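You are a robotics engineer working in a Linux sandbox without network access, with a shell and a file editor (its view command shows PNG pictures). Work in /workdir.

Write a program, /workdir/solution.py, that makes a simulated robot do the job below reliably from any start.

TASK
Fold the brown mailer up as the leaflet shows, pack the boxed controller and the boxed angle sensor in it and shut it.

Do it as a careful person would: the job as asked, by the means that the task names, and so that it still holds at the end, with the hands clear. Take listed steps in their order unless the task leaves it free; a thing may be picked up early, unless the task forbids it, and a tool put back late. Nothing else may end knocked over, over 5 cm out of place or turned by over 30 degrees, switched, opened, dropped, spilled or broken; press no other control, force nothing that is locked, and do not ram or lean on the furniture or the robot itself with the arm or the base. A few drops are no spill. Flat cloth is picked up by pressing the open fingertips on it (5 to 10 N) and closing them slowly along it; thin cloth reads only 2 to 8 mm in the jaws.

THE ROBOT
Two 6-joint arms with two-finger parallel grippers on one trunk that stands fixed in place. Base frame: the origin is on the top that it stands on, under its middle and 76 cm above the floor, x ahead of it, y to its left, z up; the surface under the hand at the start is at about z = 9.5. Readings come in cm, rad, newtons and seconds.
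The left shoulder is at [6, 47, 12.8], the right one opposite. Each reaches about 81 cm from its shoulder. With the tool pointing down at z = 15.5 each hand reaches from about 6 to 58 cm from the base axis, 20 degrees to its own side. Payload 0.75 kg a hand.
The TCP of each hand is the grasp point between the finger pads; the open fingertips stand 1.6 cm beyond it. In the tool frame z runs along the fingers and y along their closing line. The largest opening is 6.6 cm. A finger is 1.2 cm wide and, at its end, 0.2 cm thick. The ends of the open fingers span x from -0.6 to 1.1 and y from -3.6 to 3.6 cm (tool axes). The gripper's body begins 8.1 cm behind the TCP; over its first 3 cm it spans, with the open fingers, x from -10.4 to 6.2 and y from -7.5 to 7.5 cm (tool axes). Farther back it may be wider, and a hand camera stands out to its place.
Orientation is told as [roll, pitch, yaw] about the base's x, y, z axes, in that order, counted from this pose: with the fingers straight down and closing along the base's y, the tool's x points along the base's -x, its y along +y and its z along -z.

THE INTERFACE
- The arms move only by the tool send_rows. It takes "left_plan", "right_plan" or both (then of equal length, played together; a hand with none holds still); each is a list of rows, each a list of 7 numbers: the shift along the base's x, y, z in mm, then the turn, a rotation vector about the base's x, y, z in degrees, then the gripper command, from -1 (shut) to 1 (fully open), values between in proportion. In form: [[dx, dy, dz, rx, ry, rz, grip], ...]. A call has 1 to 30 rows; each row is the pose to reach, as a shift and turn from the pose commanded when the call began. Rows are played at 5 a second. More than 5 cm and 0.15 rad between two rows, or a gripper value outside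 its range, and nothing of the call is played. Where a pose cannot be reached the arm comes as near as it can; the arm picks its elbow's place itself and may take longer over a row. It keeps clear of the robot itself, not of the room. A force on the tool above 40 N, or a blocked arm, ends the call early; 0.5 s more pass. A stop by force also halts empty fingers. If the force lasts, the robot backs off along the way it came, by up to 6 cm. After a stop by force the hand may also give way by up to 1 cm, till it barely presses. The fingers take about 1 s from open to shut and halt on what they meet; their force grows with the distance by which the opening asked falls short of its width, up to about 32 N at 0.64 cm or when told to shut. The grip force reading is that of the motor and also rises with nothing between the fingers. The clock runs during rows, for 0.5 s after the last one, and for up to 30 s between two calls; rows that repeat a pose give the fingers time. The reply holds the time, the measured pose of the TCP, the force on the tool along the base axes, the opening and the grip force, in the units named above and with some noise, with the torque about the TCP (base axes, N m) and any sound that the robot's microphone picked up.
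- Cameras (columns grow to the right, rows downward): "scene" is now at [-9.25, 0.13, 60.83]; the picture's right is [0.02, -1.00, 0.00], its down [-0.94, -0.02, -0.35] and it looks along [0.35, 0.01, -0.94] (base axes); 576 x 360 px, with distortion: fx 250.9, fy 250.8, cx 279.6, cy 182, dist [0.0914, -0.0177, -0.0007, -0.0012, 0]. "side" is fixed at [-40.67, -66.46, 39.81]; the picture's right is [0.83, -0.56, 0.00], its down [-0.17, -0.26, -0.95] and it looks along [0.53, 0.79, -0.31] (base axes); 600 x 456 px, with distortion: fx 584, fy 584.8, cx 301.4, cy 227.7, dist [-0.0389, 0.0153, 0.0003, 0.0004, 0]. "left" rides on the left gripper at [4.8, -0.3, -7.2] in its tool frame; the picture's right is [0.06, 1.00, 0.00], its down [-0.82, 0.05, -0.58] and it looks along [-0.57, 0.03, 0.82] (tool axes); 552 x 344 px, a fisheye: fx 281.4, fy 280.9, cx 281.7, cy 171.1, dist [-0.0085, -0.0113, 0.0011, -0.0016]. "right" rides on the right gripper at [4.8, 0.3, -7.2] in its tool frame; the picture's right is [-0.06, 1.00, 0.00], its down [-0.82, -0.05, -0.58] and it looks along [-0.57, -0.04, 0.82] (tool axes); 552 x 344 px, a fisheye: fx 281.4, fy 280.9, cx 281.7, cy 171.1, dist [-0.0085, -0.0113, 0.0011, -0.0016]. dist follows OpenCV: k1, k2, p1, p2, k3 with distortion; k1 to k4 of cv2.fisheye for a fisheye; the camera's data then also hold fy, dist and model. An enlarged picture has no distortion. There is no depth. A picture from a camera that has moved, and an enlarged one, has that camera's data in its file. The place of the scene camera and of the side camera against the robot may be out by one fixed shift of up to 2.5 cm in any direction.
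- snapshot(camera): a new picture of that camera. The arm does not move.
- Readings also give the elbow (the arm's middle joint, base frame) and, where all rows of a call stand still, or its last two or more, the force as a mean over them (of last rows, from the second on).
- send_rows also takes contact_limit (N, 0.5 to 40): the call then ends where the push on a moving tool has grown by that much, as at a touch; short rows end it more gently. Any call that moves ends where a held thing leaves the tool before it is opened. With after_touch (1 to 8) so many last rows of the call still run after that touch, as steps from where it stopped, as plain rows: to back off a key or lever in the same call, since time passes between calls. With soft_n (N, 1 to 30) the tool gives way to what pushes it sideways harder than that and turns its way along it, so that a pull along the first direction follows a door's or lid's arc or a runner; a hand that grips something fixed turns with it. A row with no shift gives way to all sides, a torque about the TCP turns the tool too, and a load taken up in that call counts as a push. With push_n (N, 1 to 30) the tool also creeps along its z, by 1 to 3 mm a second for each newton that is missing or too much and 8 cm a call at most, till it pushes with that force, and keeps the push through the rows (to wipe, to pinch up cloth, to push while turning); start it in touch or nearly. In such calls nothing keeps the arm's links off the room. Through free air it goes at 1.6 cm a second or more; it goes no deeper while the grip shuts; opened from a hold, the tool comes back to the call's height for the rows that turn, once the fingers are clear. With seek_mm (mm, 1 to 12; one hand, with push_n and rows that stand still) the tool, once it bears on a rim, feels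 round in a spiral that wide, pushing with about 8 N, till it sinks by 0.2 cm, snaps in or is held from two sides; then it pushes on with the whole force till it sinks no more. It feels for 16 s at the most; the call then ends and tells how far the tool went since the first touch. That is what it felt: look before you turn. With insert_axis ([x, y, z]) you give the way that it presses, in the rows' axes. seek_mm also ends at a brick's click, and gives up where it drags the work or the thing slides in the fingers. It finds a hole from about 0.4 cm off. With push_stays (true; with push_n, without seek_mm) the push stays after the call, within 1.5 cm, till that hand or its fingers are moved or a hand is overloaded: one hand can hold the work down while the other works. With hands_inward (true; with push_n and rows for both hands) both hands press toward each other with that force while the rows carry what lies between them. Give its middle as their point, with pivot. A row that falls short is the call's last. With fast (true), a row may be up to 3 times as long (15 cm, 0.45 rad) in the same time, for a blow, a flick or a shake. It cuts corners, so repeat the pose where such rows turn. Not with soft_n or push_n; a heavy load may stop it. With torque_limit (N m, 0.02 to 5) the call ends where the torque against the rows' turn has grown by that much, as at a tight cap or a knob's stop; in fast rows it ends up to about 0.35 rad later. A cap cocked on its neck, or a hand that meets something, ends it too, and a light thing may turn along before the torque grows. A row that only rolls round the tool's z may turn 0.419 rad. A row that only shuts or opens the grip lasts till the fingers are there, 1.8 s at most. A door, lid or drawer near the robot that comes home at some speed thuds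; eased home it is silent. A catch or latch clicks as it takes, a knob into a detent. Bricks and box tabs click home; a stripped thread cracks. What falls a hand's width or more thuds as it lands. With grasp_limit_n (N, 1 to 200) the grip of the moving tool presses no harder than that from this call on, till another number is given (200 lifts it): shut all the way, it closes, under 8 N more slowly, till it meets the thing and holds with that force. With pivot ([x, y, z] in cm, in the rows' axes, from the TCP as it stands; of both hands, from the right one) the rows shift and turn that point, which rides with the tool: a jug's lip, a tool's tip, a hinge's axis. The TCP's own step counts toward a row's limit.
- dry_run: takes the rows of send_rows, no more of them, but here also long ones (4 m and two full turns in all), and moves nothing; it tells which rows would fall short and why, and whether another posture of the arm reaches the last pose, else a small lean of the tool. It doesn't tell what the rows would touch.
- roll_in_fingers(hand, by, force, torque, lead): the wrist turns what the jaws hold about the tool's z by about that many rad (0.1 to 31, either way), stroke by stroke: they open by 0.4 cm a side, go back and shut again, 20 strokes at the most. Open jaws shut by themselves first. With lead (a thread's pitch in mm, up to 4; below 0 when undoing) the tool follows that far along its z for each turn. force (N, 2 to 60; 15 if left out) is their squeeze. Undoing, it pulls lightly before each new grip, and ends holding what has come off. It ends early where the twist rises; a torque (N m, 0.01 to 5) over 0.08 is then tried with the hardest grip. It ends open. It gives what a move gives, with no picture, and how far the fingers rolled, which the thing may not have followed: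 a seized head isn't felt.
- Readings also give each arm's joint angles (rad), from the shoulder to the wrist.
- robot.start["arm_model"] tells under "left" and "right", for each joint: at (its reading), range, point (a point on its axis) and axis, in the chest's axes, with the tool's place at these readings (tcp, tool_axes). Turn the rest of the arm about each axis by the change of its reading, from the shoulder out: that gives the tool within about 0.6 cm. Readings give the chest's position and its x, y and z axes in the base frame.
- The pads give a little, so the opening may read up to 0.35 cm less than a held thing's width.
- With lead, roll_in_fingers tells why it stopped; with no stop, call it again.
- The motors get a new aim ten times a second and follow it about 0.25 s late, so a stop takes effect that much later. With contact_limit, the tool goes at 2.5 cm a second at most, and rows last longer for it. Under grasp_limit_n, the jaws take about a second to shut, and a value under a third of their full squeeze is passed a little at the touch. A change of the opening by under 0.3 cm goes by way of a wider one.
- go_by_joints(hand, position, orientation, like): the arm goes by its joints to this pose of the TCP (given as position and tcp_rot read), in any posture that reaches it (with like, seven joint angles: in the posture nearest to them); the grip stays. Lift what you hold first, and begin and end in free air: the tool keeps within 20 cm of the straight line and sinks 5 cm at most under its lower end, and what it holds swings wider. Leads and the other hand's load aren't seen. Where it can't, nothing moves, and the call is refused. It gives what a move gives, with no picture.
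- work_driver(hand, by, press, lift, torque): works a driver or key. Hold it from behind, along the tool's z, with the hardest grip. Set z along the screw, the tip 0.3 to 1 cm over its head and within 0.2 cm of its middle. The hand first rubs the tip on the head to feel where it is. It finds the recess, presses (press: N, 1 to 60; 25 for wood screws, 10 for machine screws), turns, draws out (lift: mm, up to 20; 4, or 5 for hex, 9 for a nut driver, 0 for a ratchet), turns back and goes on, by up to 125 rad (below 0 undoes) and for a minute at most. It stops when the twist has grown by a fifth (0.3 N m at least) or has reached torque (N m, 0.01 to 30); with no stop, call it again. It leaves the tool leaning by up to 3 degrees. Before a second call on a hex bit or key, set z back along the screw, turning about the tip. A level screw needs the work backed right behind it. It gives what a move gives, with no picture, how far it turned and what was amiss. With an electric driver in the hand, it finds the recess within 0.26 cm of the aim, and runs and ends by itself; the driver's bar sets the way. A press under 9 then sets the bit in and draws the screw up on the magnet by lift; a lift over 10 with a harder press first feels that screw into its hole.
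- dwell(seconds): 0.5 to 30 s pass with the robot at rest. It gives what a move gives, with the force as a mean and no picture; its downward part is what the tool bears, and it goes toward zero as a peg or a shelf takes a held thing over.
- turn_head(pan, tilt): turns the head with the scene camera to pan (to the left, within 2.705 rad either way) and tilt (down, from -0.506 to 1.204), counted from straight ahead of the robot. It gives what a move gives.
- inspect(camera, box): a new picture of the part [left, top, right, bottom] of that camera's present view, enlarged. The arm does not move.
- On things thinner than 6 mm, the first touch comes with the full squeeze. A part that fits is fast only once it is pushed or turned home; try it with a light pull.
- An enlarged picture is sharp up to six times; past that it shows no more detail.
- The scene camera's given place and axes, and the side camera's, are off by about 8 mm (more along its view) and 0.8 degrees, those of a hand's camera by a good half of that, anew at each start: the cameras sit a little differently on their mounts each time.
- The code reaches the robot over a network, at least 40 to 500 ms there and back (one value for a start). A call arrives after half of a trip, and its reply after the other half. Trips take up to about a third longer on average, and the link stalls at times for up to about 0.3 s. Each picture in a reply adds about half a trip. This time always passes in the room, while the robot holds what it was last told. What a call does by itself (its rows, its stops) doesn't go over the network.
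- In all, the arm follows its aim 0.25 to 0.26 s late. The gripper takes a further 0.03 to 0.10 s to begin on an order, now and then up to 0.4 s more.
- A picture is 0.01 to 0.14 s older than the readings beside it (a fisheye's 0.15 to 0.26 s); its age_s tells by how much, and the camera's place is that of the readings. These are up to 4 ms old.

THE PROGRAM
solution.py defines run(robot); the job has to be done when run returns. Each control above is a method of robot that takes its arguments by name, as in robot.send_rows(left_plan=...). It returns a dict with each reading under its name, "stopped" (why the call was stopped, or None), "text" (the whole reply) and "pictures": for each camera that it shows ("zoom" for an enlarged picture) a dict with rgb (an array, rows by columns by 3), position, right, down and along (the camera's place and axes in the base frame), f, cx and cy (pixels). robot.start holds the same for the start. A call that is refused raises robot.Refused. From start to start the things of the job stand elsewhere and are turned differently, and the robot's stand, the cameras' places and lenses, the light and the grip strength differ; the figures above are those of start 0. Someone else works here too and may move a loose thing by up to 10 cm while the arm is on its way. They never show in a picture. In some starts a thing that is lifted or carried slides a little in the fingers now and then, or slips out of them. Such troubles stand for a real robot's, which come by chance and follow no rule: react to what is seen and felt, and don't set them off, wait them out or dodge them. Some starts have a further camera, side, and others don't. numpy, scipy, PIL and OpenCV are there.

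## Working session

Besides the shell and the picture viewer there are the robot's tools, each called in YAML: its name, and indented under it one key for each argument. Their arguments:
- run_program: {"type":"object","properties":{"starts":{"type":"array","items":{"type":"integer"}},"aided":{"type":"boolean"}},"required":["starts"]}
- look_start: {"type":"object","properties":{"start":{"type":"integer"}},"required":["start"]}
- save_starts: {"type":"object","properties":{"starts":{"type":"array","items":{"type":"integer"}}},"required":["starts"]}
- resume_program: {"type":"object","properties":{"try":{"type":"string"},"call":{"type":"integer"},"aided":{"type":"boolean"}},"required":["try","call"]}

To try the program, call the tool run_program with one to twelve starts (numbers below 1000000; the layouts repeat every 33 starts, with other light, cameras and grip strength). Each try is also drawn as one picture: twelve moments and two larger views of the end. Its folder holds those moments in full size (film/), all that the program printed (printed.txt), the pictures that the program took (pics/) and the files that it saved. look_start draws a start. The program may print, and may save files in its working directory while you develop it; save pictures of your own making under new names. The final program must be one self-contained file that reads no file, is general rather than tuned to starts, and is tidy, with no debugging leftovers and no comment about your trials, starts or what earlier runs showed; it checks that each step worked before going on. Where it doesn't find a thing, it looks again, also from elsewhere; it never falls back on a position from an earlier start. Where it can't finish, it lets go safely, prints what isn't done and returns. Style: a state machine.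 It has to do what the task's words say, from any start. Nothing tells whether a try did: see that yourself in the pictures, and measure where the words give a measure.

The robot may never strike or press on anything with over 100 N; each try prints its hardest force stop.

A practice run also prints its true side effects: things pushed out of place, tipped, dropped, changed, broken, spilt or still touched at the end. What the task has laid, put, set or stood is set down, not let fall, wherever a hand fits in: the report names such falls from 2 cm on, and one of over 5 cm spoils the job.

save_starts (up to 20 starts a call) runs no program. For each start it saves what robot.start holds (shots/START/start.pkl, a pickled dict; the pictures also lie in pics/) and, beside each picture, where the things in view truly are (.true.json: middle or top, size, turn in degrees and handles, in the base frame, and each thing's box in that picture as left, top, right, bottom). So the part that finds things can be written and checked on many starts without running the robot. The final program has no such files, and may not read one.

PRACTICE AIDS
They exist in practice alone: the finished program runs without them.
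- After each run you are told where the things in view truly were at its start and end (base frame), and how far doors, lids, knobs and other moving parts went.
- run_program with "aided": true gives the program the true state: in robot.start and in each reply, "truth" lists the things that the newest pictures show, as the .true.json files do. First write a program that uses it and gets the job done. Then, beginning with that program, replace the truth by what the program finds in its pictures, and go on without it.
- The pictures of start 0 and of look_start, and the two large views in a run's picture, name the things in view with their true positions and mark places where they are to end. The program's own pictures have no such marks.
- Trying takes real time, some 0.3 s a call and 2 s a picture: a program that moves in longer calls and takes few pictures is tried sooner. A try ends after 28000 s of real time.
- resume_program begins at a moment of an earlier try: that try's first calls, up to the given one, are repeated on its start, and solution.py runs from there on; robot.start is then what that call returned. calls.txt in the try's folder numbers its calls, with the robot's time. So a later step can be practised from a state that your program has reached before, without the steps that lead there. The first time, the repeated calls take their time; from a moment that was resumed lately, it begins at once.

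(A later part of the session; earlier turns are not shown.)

```bash
cd /workdir && cat src/e_job.py
```

```text
# ---------------------------------------------------------------- the job

HIGH = 24.0
SHUT = -0.7
PARKED = {'left': Pose(vec(19, 31, HIGH), tool_axes(-Z, -Y), OPEN), 'right': Pose(vec(14, -17, 22), tool_axes(-Z, X), OPEN)}
HUB = vec(13, -15, 12)
SHELF = 24.5
PACKING = (13, 11.8, 20)
FINGER_RIM = np.array([(x, y, -6.5) for x in (-2.3, 2.3) for y in (-5.9, 5.9)])
HAND_RIM = np.array([(-11.3, 2.3, -12), (-11.3, -2.3, -12), (5.8, 0, -9.7), (0, 7.5, -10), (0, -7.5, -10)])
BERTHS = {'controller': 1.2, 'angle sensor': -2.4}
SURVEY = {'left': ((0, 0, -90), (-10, 35, 180), (-20, 35, 60), (0, 0, 0)), 'right': ((90, 10, 90), (100, 35, 0), (80, 35, 170))}


class Job:
    """The states of the job. Each is a method that does one step, checks it and gives the name of the next state."""

    def __init__(self, robot):
        self.robot = robot
        self.hands = Hands(robot)
        self.eyes = Eyes(robot, self.hands)
        self.mailer = None
        self.edge = None
        self.hold = None
        self.side = None
        self.unpacked = list(PARCELS)
        self.load = None

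    def look(self, **how):
        self.mailer = self.eyes.look(self.mailer, **how)
        return self.mailer

    def rise(self, hand):
        self.hands.move(speed=3.5, **{hand: self.above(hand, self.hands[hand].aim)})

    def above(self, hand, pose):
        """The pose lifted clear of the mailer, and straightened or drawn toward the shoulder if the arm needs that."""
        pose = pose.at_height(max(pose.tip[2], HIGH if hand == 'left' else 14))
        if hand == 'left':
            pose = pose.shifted(max(0, 17 - pose.tip[1], 17 - pose.back(12).tip[1]) * Y)
        for _ in range(40):
            joints = self.hands[hand].joints_for(pose)
            if np.linalg.norm(pose.back(21.6).tip - SHOULDER[hand]) > 58.5:
                pose = pose.shifted(0.5 * SIDES[hand] * -Y)
            elif joints is None or joints[4] > JOINT_HIGH[4] - 0.08:
                pose = pose.turned(turn(2 * unit(np.cross(Z, pose.axes[:, 2]))), pose.tip)
        return pose

    def within_reach(self, hand, pose):
        """The pose, leant about its tip toward the shoulder as far as the arm needs that."""
        for _ in range(30):
            wrist = pose.back(21.6).tip - SHOULDER[hand]
            if np.linalg.norm(wrist) > 59.3:
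                pose = pose.turned(turn(unit(np.cross(pose.axes[:, 2], wrist))), pose.tip)
        return pose

    def park(self, hand):
        self.approach(hand, PARKED[hand].opened(self.hands[hand].aim.opening) if hand == 'right' and self.load else PARKED[hand])

    def wake(self):
        for hand in HANDS:
            self.hands.reset(hand)
        self.hands.move(speed=3.5, **{hand: self.hands[hand].aim.shifted(-7 * X + Z) for hand in HANDS})
        self.hands.travel(**PARKED)
        self.hands.take(self.robot.turn_head(pan=0.15, tilt=1.2))
        return 'survey'

    def survey(self):
        """Finds the flat blank, and uses it as the target by which to calibrate the cameras and the arms."""
        eyes = self.eyes
        eyes.scene_fix = (np.zeros(3), np.zeros(3))
        wide = eyes.wide()
        blank = search(Mailer((9, 19), -90), wide, 15, 180)
        close = eyes.close(np.array([blank.at(u, v) for u, v in ((22, 6), (22, -6), (-22, 6), (-22, -6), (0, 28), (0, -13))]))
        placed, _, agree, share = eyes.place_camera(blank, close, blank.origin, [np.zeros(3)])
        if share < 0.7 or agree < 150:
            raise Failed('the flat blank is not to be found')
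        shots, shifts, middle = [], {hand: [] for hand in HANDS}, blank.at(0, 4) * [1, 1, 0]
        for hand in HANDS:
            for toward, tilt, bulk in SURVEY[hand]:
                self.hands.travel(**{hand: self.viewpoint(hand, middle, tool_axes(slant(toward, tilt), level(bulk)))})
                arm, given = self.hands[hand], eyes.snapshot(hand)
                shift = mount_shift(given, *forward(hand, arm.joints))
                shifts[hand] += [] if shift is None else [shift]
                pose = arm.pose
                guess = eyes.mounted(hand, given, arm.joints, arm.zero, eyes.mount[hand])
                seen, covariance, agree, share = eyes.place_camera(blank, guess, pose.tip, [a * pose.axes[:, 2] for a in (0, -6, 6)])
                if share > 0.7 and agree > 70:
                    weight = np.linalg.cholesky(np.linalg.inv(covariance + np.diag([0.06] * 3 + [0.25] * 3) ** 2)).T
                    shots.append((hand, arm.joints, given, seen, pose.tip, weight))
            self.park(hand)
        if min(sum(shot[0] == hand for shot in shots) for hand in HANDS) < 2:
            raise Failed('the hands did not get a good view of the blank')
        self.mailer = before = eyes.solve(blank, (close, placed), shots, shifts)
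        if np.linalg.norm(self.look().origin - before.origin) > 0.4:
            raise Failed('the blank was moved meanwhile')
        self.edge = table_edge(eyes.wide())
        return 'bring_to_edge'

    def viewpoint(self, hand, target, axes):
        """A pose within reach from which the hand's camera looks at the target, or as near to it as may be."""
        sight = axes @ unit(vec(-0.45, 0, 0.9))
        tip = target + 13 * sight / sight[2]
        tip[:2] = np.clip(tip[:2], (-8, 14), (22, 28)) if hand == 'left' else np.clip(tip[:2], (12, -5), (17, 14))
        pose = Pose(tip, axes, OPEN)
        while np.linalg.norm(pose.back(21.6).tip - SHOULDER[hand]) > 57:
            pose = pose.shifted(-Y)
        return pose

    # ---- holding the mailer

    def approach(self, hand, pose):
        """Goes over the mailer to a pose beside or above it."""
        self.rise(hand)
        route = self.hands.swing(hand, self.above(hand, pose))
        self.hands.move(speed=5, hold=1, fast=True, **{hand: [self.above(hand, step) for step in route]})

    def wall_pose(self, hand, mailer, name, along, bulk, lean=0, depth=3.0):
        """The pose that holds a standing wall from above, `along` its top from the middle."""
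        axes, _ = mailer.frames()[name]
        if name == 'front wall':
            tip, down, run = mailer.on(name, along, -HALF_DEPTH - WALL + depth), axes[:, 1], axes[:, 0]
        elif name == 'tuck flap':
            tip, down, run = mailer.on(name, along, TUCK_HINGE + TUCK - depth), -axes[:, 1], axes[:, 0]
        else:
            s = SIDES[name.split()[0]]
            tip, down, run = mailer.on(name, s * (SIDE_HINGE + WALL - depth), along, 0.28), -s * axes[:, 0], axes[:, 1]
        return Pose(tip, tool_axes(cos(lean) * down + sin(lean) * run, bulk * run), SHUT)

    def take_hold(self, hand, name, along, bulk, lean=0, depth=3.0):
        def pose():
            return self.wall_pose(hand, self.mailer, name, along, bulk, lean, depth)

        def over():
            return self.within_reach(hand, pose().back(5).opened(3.6))

        self.approach(hand, over())
        self.look()
        self.hands.move(**{hand: [over(), pose().opened(3.6)]})
        self.hands.move(hold=2, free=False, **{hand: pose()})
        self.note_hold(hand, name)

    def note_hold(self, hand, name):
        SHOW('hold', hand)
        if self.hands[hand].width < 0.07:
            raise Failed(f'the {hand} hand has not got the {name}')
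        axes, origin = self.mailer.frames()[name]
        pose = self.hands[hand].pose
        self.hands.holder = hand
        self.hold = (hand, name, Pose((pose.tip - origin) @ axes, axes.T @ pose.axes, SHUT))

    def holding(self, mailer):
        """Where the holding hand must be for the mailer to lie like this."""
        _, name, local = self.hold
        axes, origin = mailer.frames()[name]
        return Pose(origin + axes @ local.tip, axes @ local.axes, SHUT)

    def carry(self, path, speed=2.0):
        self.hands.move(speed=speed, free=False, **{self.hold[0]: [self.holding(mailer) for mailer in path]})
        self.mailer = path[-1]

    def slide(self, *stations, lift=0.15):
        """Slides the held mailer through stations (x, y, yaw, fold of the front wall), turning as the yaws count."""
        def lying(station, lift):
            return self.mailer.placed(*station[:3], lift).folded({'front wall': station[3]})

        first = stations[0][2]
        path, here = [], vec(*self.mailer.origin[:2], first + wrap(self.mailer.yaw - first), self.mailer.fold['front wall'])
        for station in stations:
            station = np.r_[station, here[len(station):]]
            count = int(abs(station - here)[2:].max() / 5) + 1
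            path += [lying(here + (station - here) * k / count, lift) for k in range(count + 1)]
            here = station
        self.carry(path + [lying(here, 0)])

    def let_go(self):
        hand = self.hold[0]
        arm = self.hands[hand]
        pose = arm.aim.shifted(max(0, arm.pose.tip[2] - arm.aim.tip[2]) * Z)
        self.hands.holder = self.hold = None
        clear = self.within_reach(hand, pose.opened(4.4).back(5.5))
        self.hands.move(free=False, **{hand: [pose, pose.opened(1.2), pose.opened(2), pose.opened(4.4), clear]})
        self.rise(hand)

    def pressing(self, hand, pose, depth):
        """The aim at which the soft arm presses straight down at this pose, giving by that much."""
        return pose.shifted(depth * (0.45 * unit((SHOULDER[hand] - pose.tip) * [1, 1, 0]) - Z))

    def press(self, hand, pose, depth):
        """Comes down on card that lies on the table until the arm gives by about that much."""
        arm = self.hands[hand]
        self.hands.move(**{hand: pose.shifted(1.2 * Z)})
        for _ in range(4):
            self.hands.move(speed=0.5, free=False, hold=1, **{hand: pose.shifted(-depth * Z)})
            SHOW('press', hand)
            if arm.pose.tip[2] - arm.aim.tip[2] > 0.55 * depth:
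                return
            pose = pose.shifted(-0.15 * Z)
        raise Failed(f'the {hand} hand felt nothing under it')

    # ---- front and back wall

    def front_grip(self):
        return -3.0 if self.mailer.yaw > -90 else 3.0

    def way_to_edge(self):
        return vec(self.edge, 20, CARD / 2) - self.mailer.at(self.front_grip(), -6.4)

    def bring_to_edge(self):
        """Drags the blank under a fingertip until its front wall juts over the table's edge."""
        way = self.way_to_edge()
        if abs(way[0]) < 1.2 * abs(sin(self.mailer.yaw)) and abs(way[1]) < 3:
            return 'fold_front'
        axes = tool_axes(-Z, -Y)
        self.approach('left', Pose(self.mailer.at(0, 3.5, 0.1), axes, SHUT))
        self.look()
        self.press('left', Pose(self.mailer.at(0, 3.5, 0.1), axes, SHUT), 0.25)
        way = self.way_to_edge()
        end = self.hands['left'].aim.shifted(way + 0.5 * unit(way))
        self.hands.move(speed=1.2, free=False, hold=1, left=end)
        SHOW('dragged', 'left')
        self.mailer = self.mailer.placed(*(self.mailer.origin + way)[:2], self.mailer.yaw)
        self.hands.move(free=False, left=end.shifted(-0.5 * unit(way) + 2 * Z))
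        self.rise('left')
        self.look()
        return 'bring_to_edge'

    def fold_front(self):
        """Takes the overhanging front wall, creases it well past upright and swings the lid end over the edge."""
        u = self.front_grip()

        def grip():
            return self.wall_pose('left', self.mailer.folded({'front wall': 45}), 'front wall', u, 1)

        def beside(v):
            return Pose(self.mailer.at(u, v, 0.2), grip().axes, OPEN)

        self.approach('left', beside(-10.8))
        self.look()
        if abs(self.way_to_edge()[0]) > 1.8:
            return 'bring_to_edge'
        self.hands.move(left=[beside(-10.8).shifted(6 * Z), beside(-10.8)])
        self.hands.move(speed=1, free=False, hold=3, left=[beside(-7.1), grip().opened(0.8), grip()])
        self.mailer = self.mailer.folded({'front wall': 45})
        self.note_hold('left', 'front wall')
        flat = self.mailer.placed(*self.mailer.origin[:2], self.mailer.yaw, 0.6)
        self.carry([flat.folded({'front wall': angle}) for angle in range(45, 91, 5)])
        self.look(loose={'front wall': 4}, held=True)
        self.note_hold('left', 'front wall')
        self.slide((3, 19.5, -90), (3, 19.5, -90, 141), (3, 19.5, -90, 100), (3, 19.5, 30), (min(9.5, self.edge + 22), 22.5, 90, 72))
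        self.let_go()
        self.look(loose={'front wall': 15})
        return 'fold_back'

    def fold_back(self):
        """The right hand pins a side flap; the left one swings the lid over and presses the back wall's crease in."""
        def pin():
            return Pose(self.mailer.at(-16.5, 1.5, 0.2), tool_axes(slant(145, 38), level(55)), SHUT)

        def behind(angle, v, tilt):
            ahead = self.mailer.yaw - 90
            tip = self.mailer.folded({'back wall': angle}).on('back wall', -3, v, -0.5)
            return Pose(tip, tool_axes(slant(ahead, tilt), level(ahead)), SHUT)

        def at_lid(angle):
            return behind(angle, 24, np.interp(angle, (70, 140), (45, 10)))

        def at_wall(angle):
            return behind(angle, 10.2, np.interp(angle, (95, 140), (55, 10)))

        first = self.mailer.fold['back wall'] - 11

        def outside():
            return behind(first, 28.5, 45) if first < 20 else at_lid(first - 8)

        self.approach('left', outside())
        self.approach('right', pin())
        self.look()
        self.press('right', pin(), 0.9)
        self.hands.move(speed=3.5, left=[outside().shifted(self.mailer.along(0, 1, 7)), outside()])
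        self.hands.move(speed=1.8, free=False, hold=1, left=[at_lid(angle) for angle in np.r_[first:146:5]])
        self.mailer = self.mailer.folded({'back wall': 136, 'lid': 9})
        self.look(loose={'back wall': 8, 'lid': 8, 'tuck flap': 6})
        self.hands.move(speed=1.2, free=False, left=[at_lid(144), behind(141, 19, 10), behind(140, 14, 10)]
                        + [at_wall(140)])
        self.hands.move(speed=0.3, free=False, left=[at_wall(angle) for angle in (148, 157)])
        SHOW('crease', 'left')
        depth = 0
        while self.hands['left'].pose.tip[2] > 2.4 and depth < 3 and self.hands['left'].force[2] < 32:
            depth += min(0.5, self.hands['left'].pose.tip[2] - 2.15)
            self.hands.move(speed=0.25, free=False, left=self.pressing('left', at_wall(157), depth))
            SHOW('crease', 'left')
        self.hands.move(speed=1.5, free=False, left=[at_wall(angle) for angle in np.r_[156:84:-8]] + [at_wall(84).back(4)])
        self.hands.move(free=False, right=pin().back(4))
        self.park('right')
        self.hands.move(speed=3.5, left=self.hands['left'].aim.shifted(self.mailer.along(0, 2.5, 0)))
        self.rise('left')
        self.mailer = self.mailer.folded({'back wall': 91, 'lid': 0, 'tuck flap': 0, 'left back ear': -27, 'right back ear': -27})
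        self.look(loose={'back wall': 10, 'front wall': 12, 'lid': 5, 'tuck flap': 4, 'left back ear': 12, 'right back ear': 12})
        return 'turn_to_left_side'

    # ---- the side walls

    def turn_to_left_side(self):
        self.take_hold('left', 'front wall', 3, -1)
        rest = self.mailer.fold['front wall']
        self.slide((8.5, 18, 40, 82), (8.8, 15.2, -14))
        self.let_go()
        self.mailer = self.mailer.folded({'front wall': rest})
        self.side = 'left'
        return 'hold_for_side'

    def hold_for_side(self):
        self.park('left')
        if self.side == 'left':
            self.take_hold('right', 'front wall', 6, 1, -8, 2.5)
            self.slide((9, 16.9, -12, 82))
        else:
            self.take_hold('right', 'left outer wall', -2, -1)
            self.slide((10.5, 10.6, 152))
        self.hands.move(speed=0.5, free=False, right=self.pressing('right', self.hands['right'].aim, 1.1))
        SHOW('bear', 'right')
        self.look(loose={'front wall': 5})
        return 'fold_ears'

    def ear_pose(self, wall, angle):
        """The shut hand with its fingertips on an ear's outer face; they climb, so that the ear does not dig in."""
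        s, k = SIDES[self.side], 1 if wall == 'back' else -1
        tip = self.mailer.at(s * (EAR_HINGE + 3.1 * cos(angle) + 0.4 * sin(angle)), k * (HALF_DEPTH - 3.1 * sin(angle) + 0.4 * cos(angle)),
                             np.interp(angle, (20, 120), (0.9, 1.7)))
        swing = np.interp(angle, (50, 130), (0, 22 if wall == 'back' else -10))
        fingers = slant(heading(self.mailer.along(-s * cos(swing), sin(swing))), 54)
        return Pose(tip, tool_axes(fingers, self.mailer.along(0, 0.2 * (wall == 'front'), 1)), SHUT)

    def fold_ears(self):
        away = self.mailer.along(SIDES[self.side] * 4.5, 0, 2.5)
        for wall in ('front', 'back'):
            name = f'{self.side} {wall} ear'
            rest = self.mailer.fold[name]
            start = self.ear_pose(wall, rest - 35)
            start = start.shifted(self.mailer.along(0, max(0, -rest / 40) * (1 if wall == 'back' else -1)))
            if wall == 'front':
                self.approach('left', start.shifted(away))
            self.hands.move(speed=3, left=[start.shifted(away), start])
            self.hands.move(speed=0.8, free=False, hold=1, left=[self.ear_pose(wall, angle) for angle in np.linspace(rest - 15, 168 if wall == 'back' else 163, 13)])
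            SHOW('ear', 'left')
            self.hands.move(speed=1.2, free=False, left=[self.ear_pose(wall, angle) for angle in np.r_[140:59:-20]]
                            + [self.ear_pose(wall, 60).shifted(away)])
            self.mailer = self.mailer.folded({name: 82})
            self.look(loose={name: 20, f'{wall} wall': 5}, hands=['left'])
        return 'raise_side'

    def across(self, inner, outer):
        """The pose with its two fingertips at these points (u, w) of the side in hand, leaning away from the lid."""
        s = SIDES[self.side]
        tilt = np.degrees(np.arctan2(inner[1] - outer[1], outer[0] - inner[0]))
        v, lean = (-1.0, 11) if self.side == 'left' else (0.4, np.interp(tilt, (28, 45), (27, 8)))
        inner, outer = self.mailer.at(s * inner[0], v, inner[1]), self.mailer.at(s * outer[0], v, outer[1])
        fingers = self.mailer.along(-s * sin(tilt) * cos(lean), sin(lean), -cos(tilt) * cos(lean))
        return Pose((inner + outer) / 2, tool_axes(fingers, self.mailer.along(0, s)), np.linalg.norm(inner - outer))

    def raise_side(self):
        """Lifts the mailer a little to get a finger under the side flap, and swings that flap upright."""
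        def scoop(u, w):
            return self.across((u - OPEN * cos(45), w + OPEN * sin(45)), (u, w))

        def arc(angle):
            return scoop(SIDE_HINGE + 11 * cos(angle) + 0.1 * sin(angle), 11 * sin(angle) - 0.1 * cos(angle))

        down = self.hands['right'].aim
        self.hands.move(speed=3.5, left=Pose(scoop(23, 10).tip, self.hands['left'].aim.axes, SHUT))
        self.hands.travel(left=scoop(23, 10))
        self.hands.move(speed=3.5, left=scoop(23, 0.9))
        tipped = down.turned(turn(self.mailer.along(0, -8)), self.mailer.at(-SIDE_HINGE, 0)).shifted(2.6 * Z)
        self.hands.move(speed=1, free=False, right=down.shifted(5 * Z) if self.side == 'left' else tipped)
        self.hands.move(speed=1.5, free=False, left=[scoop(19.3, 0.9), scoop(19.1, 2.2)])
        self.hands.move(speed=1, free=False, right=down)
        self.hands.move(speed=1.5, free=False, left=[arc(angle) for angle in np.r_[15:104:8]])
        SHOW('up')
        self.hands.move(speed=2, free=False, left=[arc(angle) for angle in np.r_[85:34:-10]] + [arc(35).back(5)])
        self.mailer = self.mailer.folded({f'{self.side} outer wall': 42})
        self.look(loose={f'{self.side} outer wall': 20, 'back wall': 6}, hands=['left'])
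        return 'straighten_back' if self.side == 'left' else 'roll_side'

    def straighten_back(self):
        """Nudges the lid forward by its wing, for a back wall that leans outward lifts its ear into the roll's way."""
        axes, v = self.hands['left'].aim.axes, 7.6

        def at(u, v, w):
            return Pose(self.mailer.at(u, v, w), axes, SHUT)

        if self.mailer.fold['back wall'] < 85:
            self.hands.move(speed=3, left=[at(-17, 0, 13), at(-16, 10.5, 13), at(-10.5, 10.5, 11)])
            for _ in range(5):
                self.hands.move(speed=0.8, free=False, left=[at(-10.5, v, 11), at(-10.5, 10.5, 11)])
                self.mailer = self.mailer.folded({'back wall': 85})
                angle = self.look(loose={'back wall': 6, 'left outer wall': 12}).fold['back wall']
                if angle > 85.5:
                    break
                v -= (87.5 - angle) / 3.3
            self.hands.move(speed=3, left=[at(-16, 10.5, 13), at(-19, 2, 13)])
        return 'roll_side'

    def roll_side(self):
        """One finger rolls the flap over the ears and leads its edge home, while the other backs the outer wall."""
        side, s = self.side, SIDES[self.side]

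        def finger(outer, top, inner, reach=18.4):
            fold = {f'{side} outer wall': outer, f'{side} wall top': top, f'{side} inner wall': inner}
            local = (self.mailer.folded(fold).on(f'{side} inner wall', s * reach, 0, -0.2) - self.mailer.origin) @ self.mailer.axes
            return vec(s * local[0], local[2])

        def push(outer, top, inner, tilt, opening):
            point = finger(outer, top, inner)
            return self.across(point, point + opening * vec(cos(tilt), -sin(tilt)))

        def straddle(inner, reach, height):
            return self.across(finger(90, 90, inner, reach), (SIDE_HINGE + 0.15, height))

        def pinch(u, w):
            return self.across((u, w), (SIDE_HINGE + 0.15, w + 0.08 * (SIDE_HINGE + 0.15 - u)))

        first = max(6, self.mailer.fold[f'{side} outer wall'] - 16)
        start = push(first, 0, 0, 45, 0.3)
        self.hands.move(left=[start.shifted(self.mailer.along(s * 5.5 * cos(first), 0, 4.5 * sin(first))), start])
        self.hands.move(speed=1, free=False, left=[push(angle, 0, 0, 45, 0.3) for angle in np.linspace(first, 82, 6)[1:]])
        if side == 'left':
            upright = turn((self.mailer.fold['front wall'] - 91) * self.mailer.along(1, 0))
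            self.hands.move(speed=0.5, free=False, right=self.hands['right'].aim.turned(upright, self.mailer.at(0, -HALF_DEPTH, -1.1)))
        path = [push(92, 5, 5, 45, 1.5), push(92, 30, 6, 45, 3), push(92, 55, 7, 42, 4.5), push(92, 80, 8, 36, 5.6)]
        self.hands.move(speed=1, free=False, left=path + [straddle(10, 18.4, 3.2)])
        if side == 'right':
            self.let_go()
            self.park('right')
        path = [straddle(25, 19, 3), straddle(40, 19.6, 2.4), straddle(55, 20, 1.7)]
        path += [pinch(*point) for point in ((5.2, 1.4), (5.8, 1.5), (6.3, 1.9), (6.8, 2.4), (7.3, 2.8))]
        squeezed = pinch(7.7, 2.8).opened(0.55)
        self.hands.heard = ''
        self.hands.move(speed=1, free=False, hold=2, left=path + [squeezed])
        SHOW('squeezed')
        self.hands.move(speed=0.5, free=False, hold=1, left=self.pressing('left', squeezed, 1.5))
        SHOW('dragged', 'left')
        self.mailer = self.mailer.folded({f'{side} {part}': 90 for part in ('outer wall', 'wall top', 'inner wall', 'front ear', 'back ear')})
        self.mailer = self.mailer.folded({'front wall': 87})
        return 'lock_side'

    def lock_side(self):
        """Presses on the wall's top until its tab clicks into the floor, and takes hold of that wall."""
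        arm = self.hands['left']
        held = arm.pose.opened(SHUT)
        top = held.at_height(CARD / 2 + WALL + 0.1).shifted(self.mailer.along(0, -0.6))
        over = top.shifted(1.5 * Z)
        self.hands.move(speed=1.5, free=False, left=[held.opened(0.55), held.opened(1.3), held.opened(3), over.opened(3)])
        self.hands.move(hold=2, left=over)
        for depth in (0.35, 0.6):
            self.hands.move(speed=0.5, free=False, hold=1, left=top.shifted(-depth * Z))
            SHOW('pressed', 'left')
        self.hands.move(free=False, left=[over, over.back(4)])
        if self.hold:
            self.let_go()
            self.park('right')
        self.rise('left')
        self.look(loose={'front wall': 10, 'back wall': 10})
        return 'turn_to_right_side' if self.side == 'left' else 'turn_to_pack'

    def turn_to_right_side(self):
        self.take_hold('left', 'left outer wall', -1, -1, 6)
        self.slide((9.5, 20.5, -10), (9, 21, 30), (11.5, 20, 70), (10.5, 15, 120), (10.8, 10.4, 153))
        self.let_go()
        self.side = 'right'
        return 'hold_for_side'
```

```bash
cd /workdir && cat src/f_pack.py src/g_shut.py src/z_run.py
```

```text
    # ---- packing

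    def turn_to_pack(self):
        self.park('right')
        self.take_hold('left', 'tuck flap', 0, -1)
        self.slide((12, 17, self.mailer.yaw), (12, 17, 20), PACKING, lift=0.4)
        self.let_go()
        self.park('left')
        self.look(loose={'back wall': 4, 'lid': 5, 'tuck flap': 5})
        return 'place' if self.load else 'pick'

    def relay(self, goal):
        """Takes the right hand to a pose by way of the open space between post and shelf, where it does its turning."""
        def at_hub(pose):
            swivel = heading(HUB - SHOULDER['right']) - heading(pose.tip - SHOULDER['right'])
            return Pose(HUB, turn(swivel * Z) @ pose.axes, goal.opening)

        for pose in (at_hub(self.hands['right'].aim), at_hub(goal), goal):
            self.hands.travel(right=pose)

    def grasp(self, parcel, bulk):
        """The pose that holds a parcel by its long sides, with the hand's bulk toward the end nearer to `bulk`."""
        end = parcel.axes[:, 0] * np.sign(parcel.axes[:, 0] @ bulk)
        tip = parcel.top + (parcel.size[0] / 2 - 2.6) * end - 1.2 * Z
        pose = Pose(tip, tool_axes(slant(heading(-end), 4), end), OPEN)
        overlap = (pose.tip + FINGER_RIM @ pose.axes.T)[:, 0].max() - (SHELF - 0.8)
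        return pose.turned(turn(np.clip(7 * overlap, 0, 11) * -np.sign(end[1]) * end), tip)

    def room(self, pose):
        """How far the right hand, low over the table, keeps from the shelf, the post, its own base and its roll's limit."""
        joints = self.hands['right'].joints_for(pose)
        if joints is None:
            return -np.inf
        rim = (pose.tip + HAND_RIM @ pose.axes.T)[:, :2]
        return min(SHELF + 2 - rim[:, 0].max(), np.linalg.norm(rim, axis=1).min() - 3.8,
                   np.linalg.norm(rim - SHOULDER['right'][:2], axis=1).min() - 6.5, 40 * (JOINT_HIGH[5] - 0.04 - abs(joints[5])))

    def seek(self, name):
        """Looks for a parcel on the right of the table: from the head, then from the hand in several places."""
        parcel = find_parcel(name, self.eyes.wide(), vec(6, -16, TRAY), 19)
        for x, y, bulk in ((14, -14, 150), (14, -26, 180), (12, -22, 0), (13, -8, 60)):
            if parcel:
                break
            self.relay(Pose(vec(x, y, 14), tool_axes(-Z, level(bulk)), OPEN))
            parcel = find_parcel(name, self.eyes.from_hand('right'), vec(x, y, TRAY) + 8 * level(bulk), 14)
        if not parcel:
            raise Failed(f'the boxed {name} is not to be found')
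        return parcel

    def pick(self):
        name, arm = self.unpacked[0], self.hands['right']
        parcel = self.seek(name)
        bulk = max((parcel.axes[:, 0], -parcel.axes[:, 0]), key=lambda end: self.room(self.grasp(parcel, end)))
        SAY('  room', [self.room(self.grasp(parcel, k * parcel.axes[:, 0])) for k in (1, -1)])
        self.relay(self.grasp(parcel, bulk).shifted(-4 * bulk).at_height(12.5 if parcel.top[0] > 12 else 9))
        seen = find_parcel(name, self.eyes.from_hand('right'), parcel.top * [1, 1, 0] + TRAY * Z, 4)
        if not seen or np.linalg.norm(seen.top - parcel.top) > 2.5:
            raise Failed(f'the boxed {name} is not where it was')
        grip = self.grasp(seen, bulk)
        self.hands.move(hold=1, right=[grip.back(9), grip.back(2.4)])
        self.hands.move(speed=0.6, free=False, right=grip)
        SHOW('down', 'right')
        if arm.pose.tip[2] > grip.tip[2] + 0.6:
            raise Failed(f'the fingers came down on the boxed {name}')
        self.hands.move(free=False, hold=2, right=[grip.opened(seen.size[1] - 0.2), grip.opened(seen.size[1] - 1)])
        SHOW('gripped', 'right')
        self.load = Parcel(name, (seen.top - arm.pose.tip) @ arm.pose.axes * [1, 0, 1], arm.pose.axes.T @ seen.axes)
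        self.check_load()
        self.hands.holder = 'right'
        self.hands.move(speed=1.5, free=False, right=arm.aim.back(9))
        return 'place'

    def check_load(self):
        if abs(self.hands['right'].width - self.load.size[1] + 0.1) > 0.45:
            raise Failed(f'the right hand has not got the boxed {self.load.name}')

    def loaded(self, pose):
        """The parcel in the right hand, with that hand at this pose."""
        return Parcel(self.load.name, pose.tip + pose.axes @ self.load.top, pose.axes @ self.load.axes)

    def weigh_up_load(self):
        """Sees how the parcel now sits between the fingers."""
        self.check_load()
        pose, view = self.hands['right'].pose, self.eyes.from_hand('right')
        found = self.loaded(pose)
        score, found = best_match([found.moved(depth * Z).moved(rotation_vector=tilt * Y) for depth in (-0.8, -0.4, 0, 0.4)
                                   for tilt in range(-24, 25, 6)], view, (2, 0.1), 0.1)
        SAY('  load', round(float(score), 2), (found.top - self.loaded(pose).top) @ found.axes, turn_vector(self.loaded(pose).axes.T @ found.axes))
        if score > 0.3:
            self.load = Parcel(found.name, (found.top - pose.tip) @ pose.axes, pose.axes.T @ found.axes)

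    def inside(self, u, v, w, opening):
        """The right hand in the mailer, its jaws closing across it, leaning so as to clear both lid and front wall."""
        lean = np.interp(v, (-2, 0.5), (3, 17))
        return Pose(self.mailer.at(u, v, w), tool_axes(slant(self.mailer.yaw + 90, lean), self.mailer.along(0, -1)), opening)

    def place(self):
        name, arm = self.load.name, self.hands['right']
        u, squeeze = BERTHS[name], arm.aim.opening

        def down():
            pose = self.inside(u, -1, 0.9, squeeze)
            middle = (self.loaded(pose).corners.mean(0) - self.mailer.origin) @ self.mailer.axes
            return self.inside(u, np.clip(-0.6 - middle[1], -2, 0.8), 0.9, squeeze)

        self.relay(self.within_reach('right', down().shifted(9.5 * Z)))
        self.look()
        self.weigh_up_load()
        if np.linalg.norm(self.mailer.origin[:2] - PACKING[:2]) > 2 or abs(wrap(self.mailer.yaw - 25)) > 15:
            return 'turn_to_pack'
        self.hands.move(hold=1, right=self.within_reach('right', down().shifted(7.5 * Z)))
        self.hands.move(speed=0.6, free=False, right=down().shifted(5 * Z))
        SHOW('entering', 'right')
        PEEK(self, 'entering', 'scene', 'right')
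        self.hands.move(speed=0.8, free=False, hold=1, right=[down().shifted(height * Z) for height in (1, 0.5, 0, -0.5)])
        SHOW('set down', 'right')
        self.hands.holder = None
        PEEK(self, 'set down', 'scene', 'right')
        free = down().at_height(arm.pose.tip[2]).opened(self.load.size[1] + 0.8)
        self.hands.move(free=False, hold=2, right=[free.opened(squeeze), free.opened(self.load.size[1]), free])
        self.hands.move(speed=1.5, free=False, right=[free.shifted(2 * Z), self.within_reach('right', free.shifted(8.5 * Z))])
        self.load = None
        self.unpacked.remove(name)
        return 'make_room' if self.unpacked else 'hold_tuck'

    def make_room(self):
        """Spreads the fingers between the first parcel and the far side wall, which shoves that parcel aside."""
        self.look()
        find_parcel('controller', self.eyes.from_hand('right'), self.mailer.at(0, 0, CARD / 2), 5, self.mailer)
        low = self.inside(-2.8, 0.2, 0.7, 0.2)
        self.hands.move(hold=1, right=self.within_reach('right', low.shifted(7 * Z)))
        self.hands.move(speed=1, free=False, right=low)
        self.hands.move(free=False, hold=1, right=[low.opened(opening) for opening in np.arange(0.7, 5.3, 0.5)])
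        SHOW('spread', 'right')
        self.hands.move(speed=1.5, free=False, right=[low.opened(4), self.within_reach('right', low.opened(4).shifted(9 * Z))])
        self.relay(PARKED['right'])
        self.look()
        find_parcel('controller', self.eyes.close(np.array([self.mailer.at(u, v) for u in (-9, 9) for v in (-6, 6)])), self.mailer.at(0, 0, CARD / 2), 5, self.mailer)
        return 'pick'

    # ---- shutting

    def hold_tuck(self):
        self.park('right')
        self.take_hold('left', 'tuck flap', 0, -1)
        self.side = 'right'
        return 'fold_wing'

    def wing_pose(self, u, w, behind):
        """One fingertip `u` outside the lid's edge and `w` before its face, the other that far behind the lid."""
        s, axes = SIDES[self.side], self.mailer.frames()['lid'][0]
        tip = self.mailer.on('lid', s * (WING_HINGE + u), LID_HINGE + 4.4, (w - behind) / 2)
        return Pose(tip, tool_axes(axes @ vec(-s * sin(53), -cos(53), 0), Z), w + behind)

    def settle(self):
        """Lets the mailer, which can swivel in the grip, stand flat again and takes the tuck anew."""
        arm = self.hands['left']
        self.hands.holder = None
        level_with = arm.aim.shifted(max(0, arm.pose.tip[2] - arm.aim.tip[2]) * Z)
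        self.hands.move(free=False, hold=1, left=[level_with, level_with.opened(0.6), level_with.opened(1.6)])
        self.look(loose={'back wall': 4, 'lid': 5, 'tuck flap': 5})
        grip = self.wall_pose('left', self.mailer, 'tuck flap', 0, -1)
        self.hands.move(hold=2, free=False, left=[grip.opened(1.6), grip])
        self.note_hold('left', 'tuck flap')

    def fold_wing(self):
        """The left hand turns a wing to the right one, which sweeps it round and pinches its crease."""
        def sweeping(angle):
            return self.wing_pose(3.2 * cos(angle) + 0.35 * sin(angle), 3.2 * sin(angle) - 0.1 * cos(angle), 1.0)

        name = f'{self.side} lid wing'
        self.slide(*([(11, 18, 10), (7.5, 18, -50)] if self.side == 'right' else [(10, 18, -30), (13, 18, 108)]), lift=0.4)
        self.settle()
        self.hands.move(speed=0.5, free=False, left=self.pressing('left', self.hands['left'].aim, 0.4))
        start = sweeping(-22)
        self.approach('right', start.back(5))
        self.hands.move(right=[start.back(5), start])
        wide = self.wing_pose(-2.3, 2.6, 0.8)
        self.hands.move(speed=0.7, free=False, right=[sweeping(angle) for angle in np.r_[-10:126:15]] + [wide])
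        SHOW('swept')
        PEEK(self, 'swept', 'scene')
        self.hands.move(speed=0.5, free=False, hold=3, right=[self.wing_pose(-2.3, w, 0.1) for w in (1.8, 1.0, 0.25)])
        SHOW('pinched')
        PEEK(self, 'pinched', 'scene', 'right')
        self.hands.move(speed=0.7, free=False, right=[self.wing_pose(-2.3, 1.0, 0.4), wide] + [sweeping(angle) for angle in (115, 95, 70)]
                        + [sweeping(70).back(5)])
        self.mailer = self.mailer.folded({name: 94})
        self.look(loose={name: 8, 'lid': 4, 'back wall': 4}, hands=['right'], held=True)
        self.park('right')
        if self.side == 'right':
            self.side = 'left'
            return 'fold_wing'
        return 'fold_tuck'

    def fold_tuck(self):
        self.slide((14, 14.5, 168), lift=0.4)
        self.settle()
        pressed = self.mailer.placed(*self.mailer.origin[:2], self.mailer.yaw, -0.4)
        self.carry([pressed.folded({'tuck flap': angle}) for angle in np.r_[0:49:4]])
        SHOW('tuck', 'left')
        PEEK(self, 'tuck', 'scene')
        self.carry([pressed.folded({'tuck flap': angle}) for angle in np.r_[48:97:4]])
        SHOW('tuck', 'left')
        PEEK(self, 'tuck', 'scene')
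        self.carry([pressed.folded({'tuck flap': angle}) for angle in np.r_[92:51:-4]])
        self.let_go()
        self.look(loose={'back wall': 4, 'lid': 6, 'tuck flap': 12})
        return 'shut_lid'

    def leant(self, lid, tuck):
        """The mailer with its lid that far from upright and its tuck folded that far."""
        return self.mailer.folded({'lid': lid + 90 - self.mailer.fold['back wall'], 'tuck flap': tuck})

    def spanning(self, front, tilt, opening):
        """The pose with one fingertip at a point and the other toward the back wall, raised by that angle."""
        line = self.mailer.along(0, cos(tilt), sin(tilt))
        return Pose(front + opening / 2 * line, tool_axes(self.mailer.along(0, sin(tilt), -cos(tilt)), self.mailer.along(-1, 0)), opening)

    def astride(self, lid, tuck, gap=0.0):
        """The hand astride the tuck's crease: one fingertip on the tuck, the other on the lid or `gap` behind it."""
        mailer = self.leant(lid, tuck)
        front, normal = mailer.on('tuck flap', 0, TUCK_HINGE + np.interp(lid, (57, 72), (3.5, 2.2)), -0.1), mailer.frames()['lid'][0][:, 2]
        span = (mailer.on('lid', 0, LID_HINGE, -0.1) - front) @ normal / (mailer.along(0, cos(14), sin(14)) @ normal)
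        return self.spanning(front, 14, min(OPEN, span + gap))

    def shut_lid(self):
        """The left hand leans the lid over and leads the tuck in behind the front wall; the right one backs the mailer."""
        def backstop():
            return Pose(self.mailer.on('back wall', 0, HALF_DEPTH + 5, -0.1), tool_axes(slant(92, 41), X), SHUT)

        def bearing(lid, reach, tilt):
            tip = self.leant(lid, 0).on('lid', 0, LID_HINGE + reach, -0.1)
            return self.spanning(tip - OPEN * self.mailer.along(0, cos(tilt), sin(tilt)), tilt, OPEN)

        rest = self.mailer.fold['lid'] + self.mailer.fold['back wall'] - 90
        first = self.mailer.fold['tuck flap'] - 20
        self.approach('left', self.astride(rest, first, 3))
        self.look()
        self.hands.move(left=[self.astride(rest, first, 3).shifted(2 * Z), self.astride(rest, first, 3)])
        path = [self.astride(rest, tuck, gap) for tuck, gap in zip(np.linspace(first, 88, 6), np.linspace(3, 1.5, 6))]
        self.hands.move(speed=0.6, free=False, left=path + [self.astride(*step) for step in ((10, 91, 0.6), (20, 93, 0.1), (30, 94))])
        self.approach('right', backstop().back(4))
        self.hands.move(right=[backstop().back(4), backstop().back(1.5)])
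        self.hands.move(speed=0.5, free=False, right=backstop())
        self.mailer = self.mailer.folded({'back wall': 88})
        SHOW('backed')
        PEEK(self, 'backed', 'scene', 'left')
        self.hands.move(speed=0.4, free=False, hold=1, left=[self.astride(*step) for step in ((34, 103), (38, 112), (43, 119))])
        SHOW('leant')
        PEEK(self, 'leant', 'scene', 'left')
        self.hands.move(speed=0.4, free=False, hold=1, left=[self.astride(*step) for step in ((48, 119), (54, 119), (60, 116), (66, 111), (72, 106))])
        SHOW('entered')
        PEEK(self, 'entered', 'scene', 'left')
        self.hands.move(speed=0.5, free=False, left=[bearing(76, 5.5, 7), bearing(81, 5.8, 2)])
        self.hands.move(right=backstop().back(6))
        self.hands.move(speed=0.5, free=False, hold=1, left=[bearing(lid, 6, 0) for lid in (84, 90, 94)])
        SHOW('shut', 'left')
        PEEK(self, 'shut', 'scene', 'left')
        self.hands.move(speed=1, free=False, left=bearing(90, 6, 0).back(6))
        self.mailer = self.mailer.folded({'lid': 90, 'tuck flap': 90})
        PEEK(self, 'free', 'scene', 'left')
        self.hands.take(self.robot.dwell(seconds=10))
        PEEK(self, 'later', 'scene', 'left')
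        return 'done'

def run(robot):
    job, state = Job(robot), 'wake'
    while state != 'done':
        state = getattr(job, state)()
```

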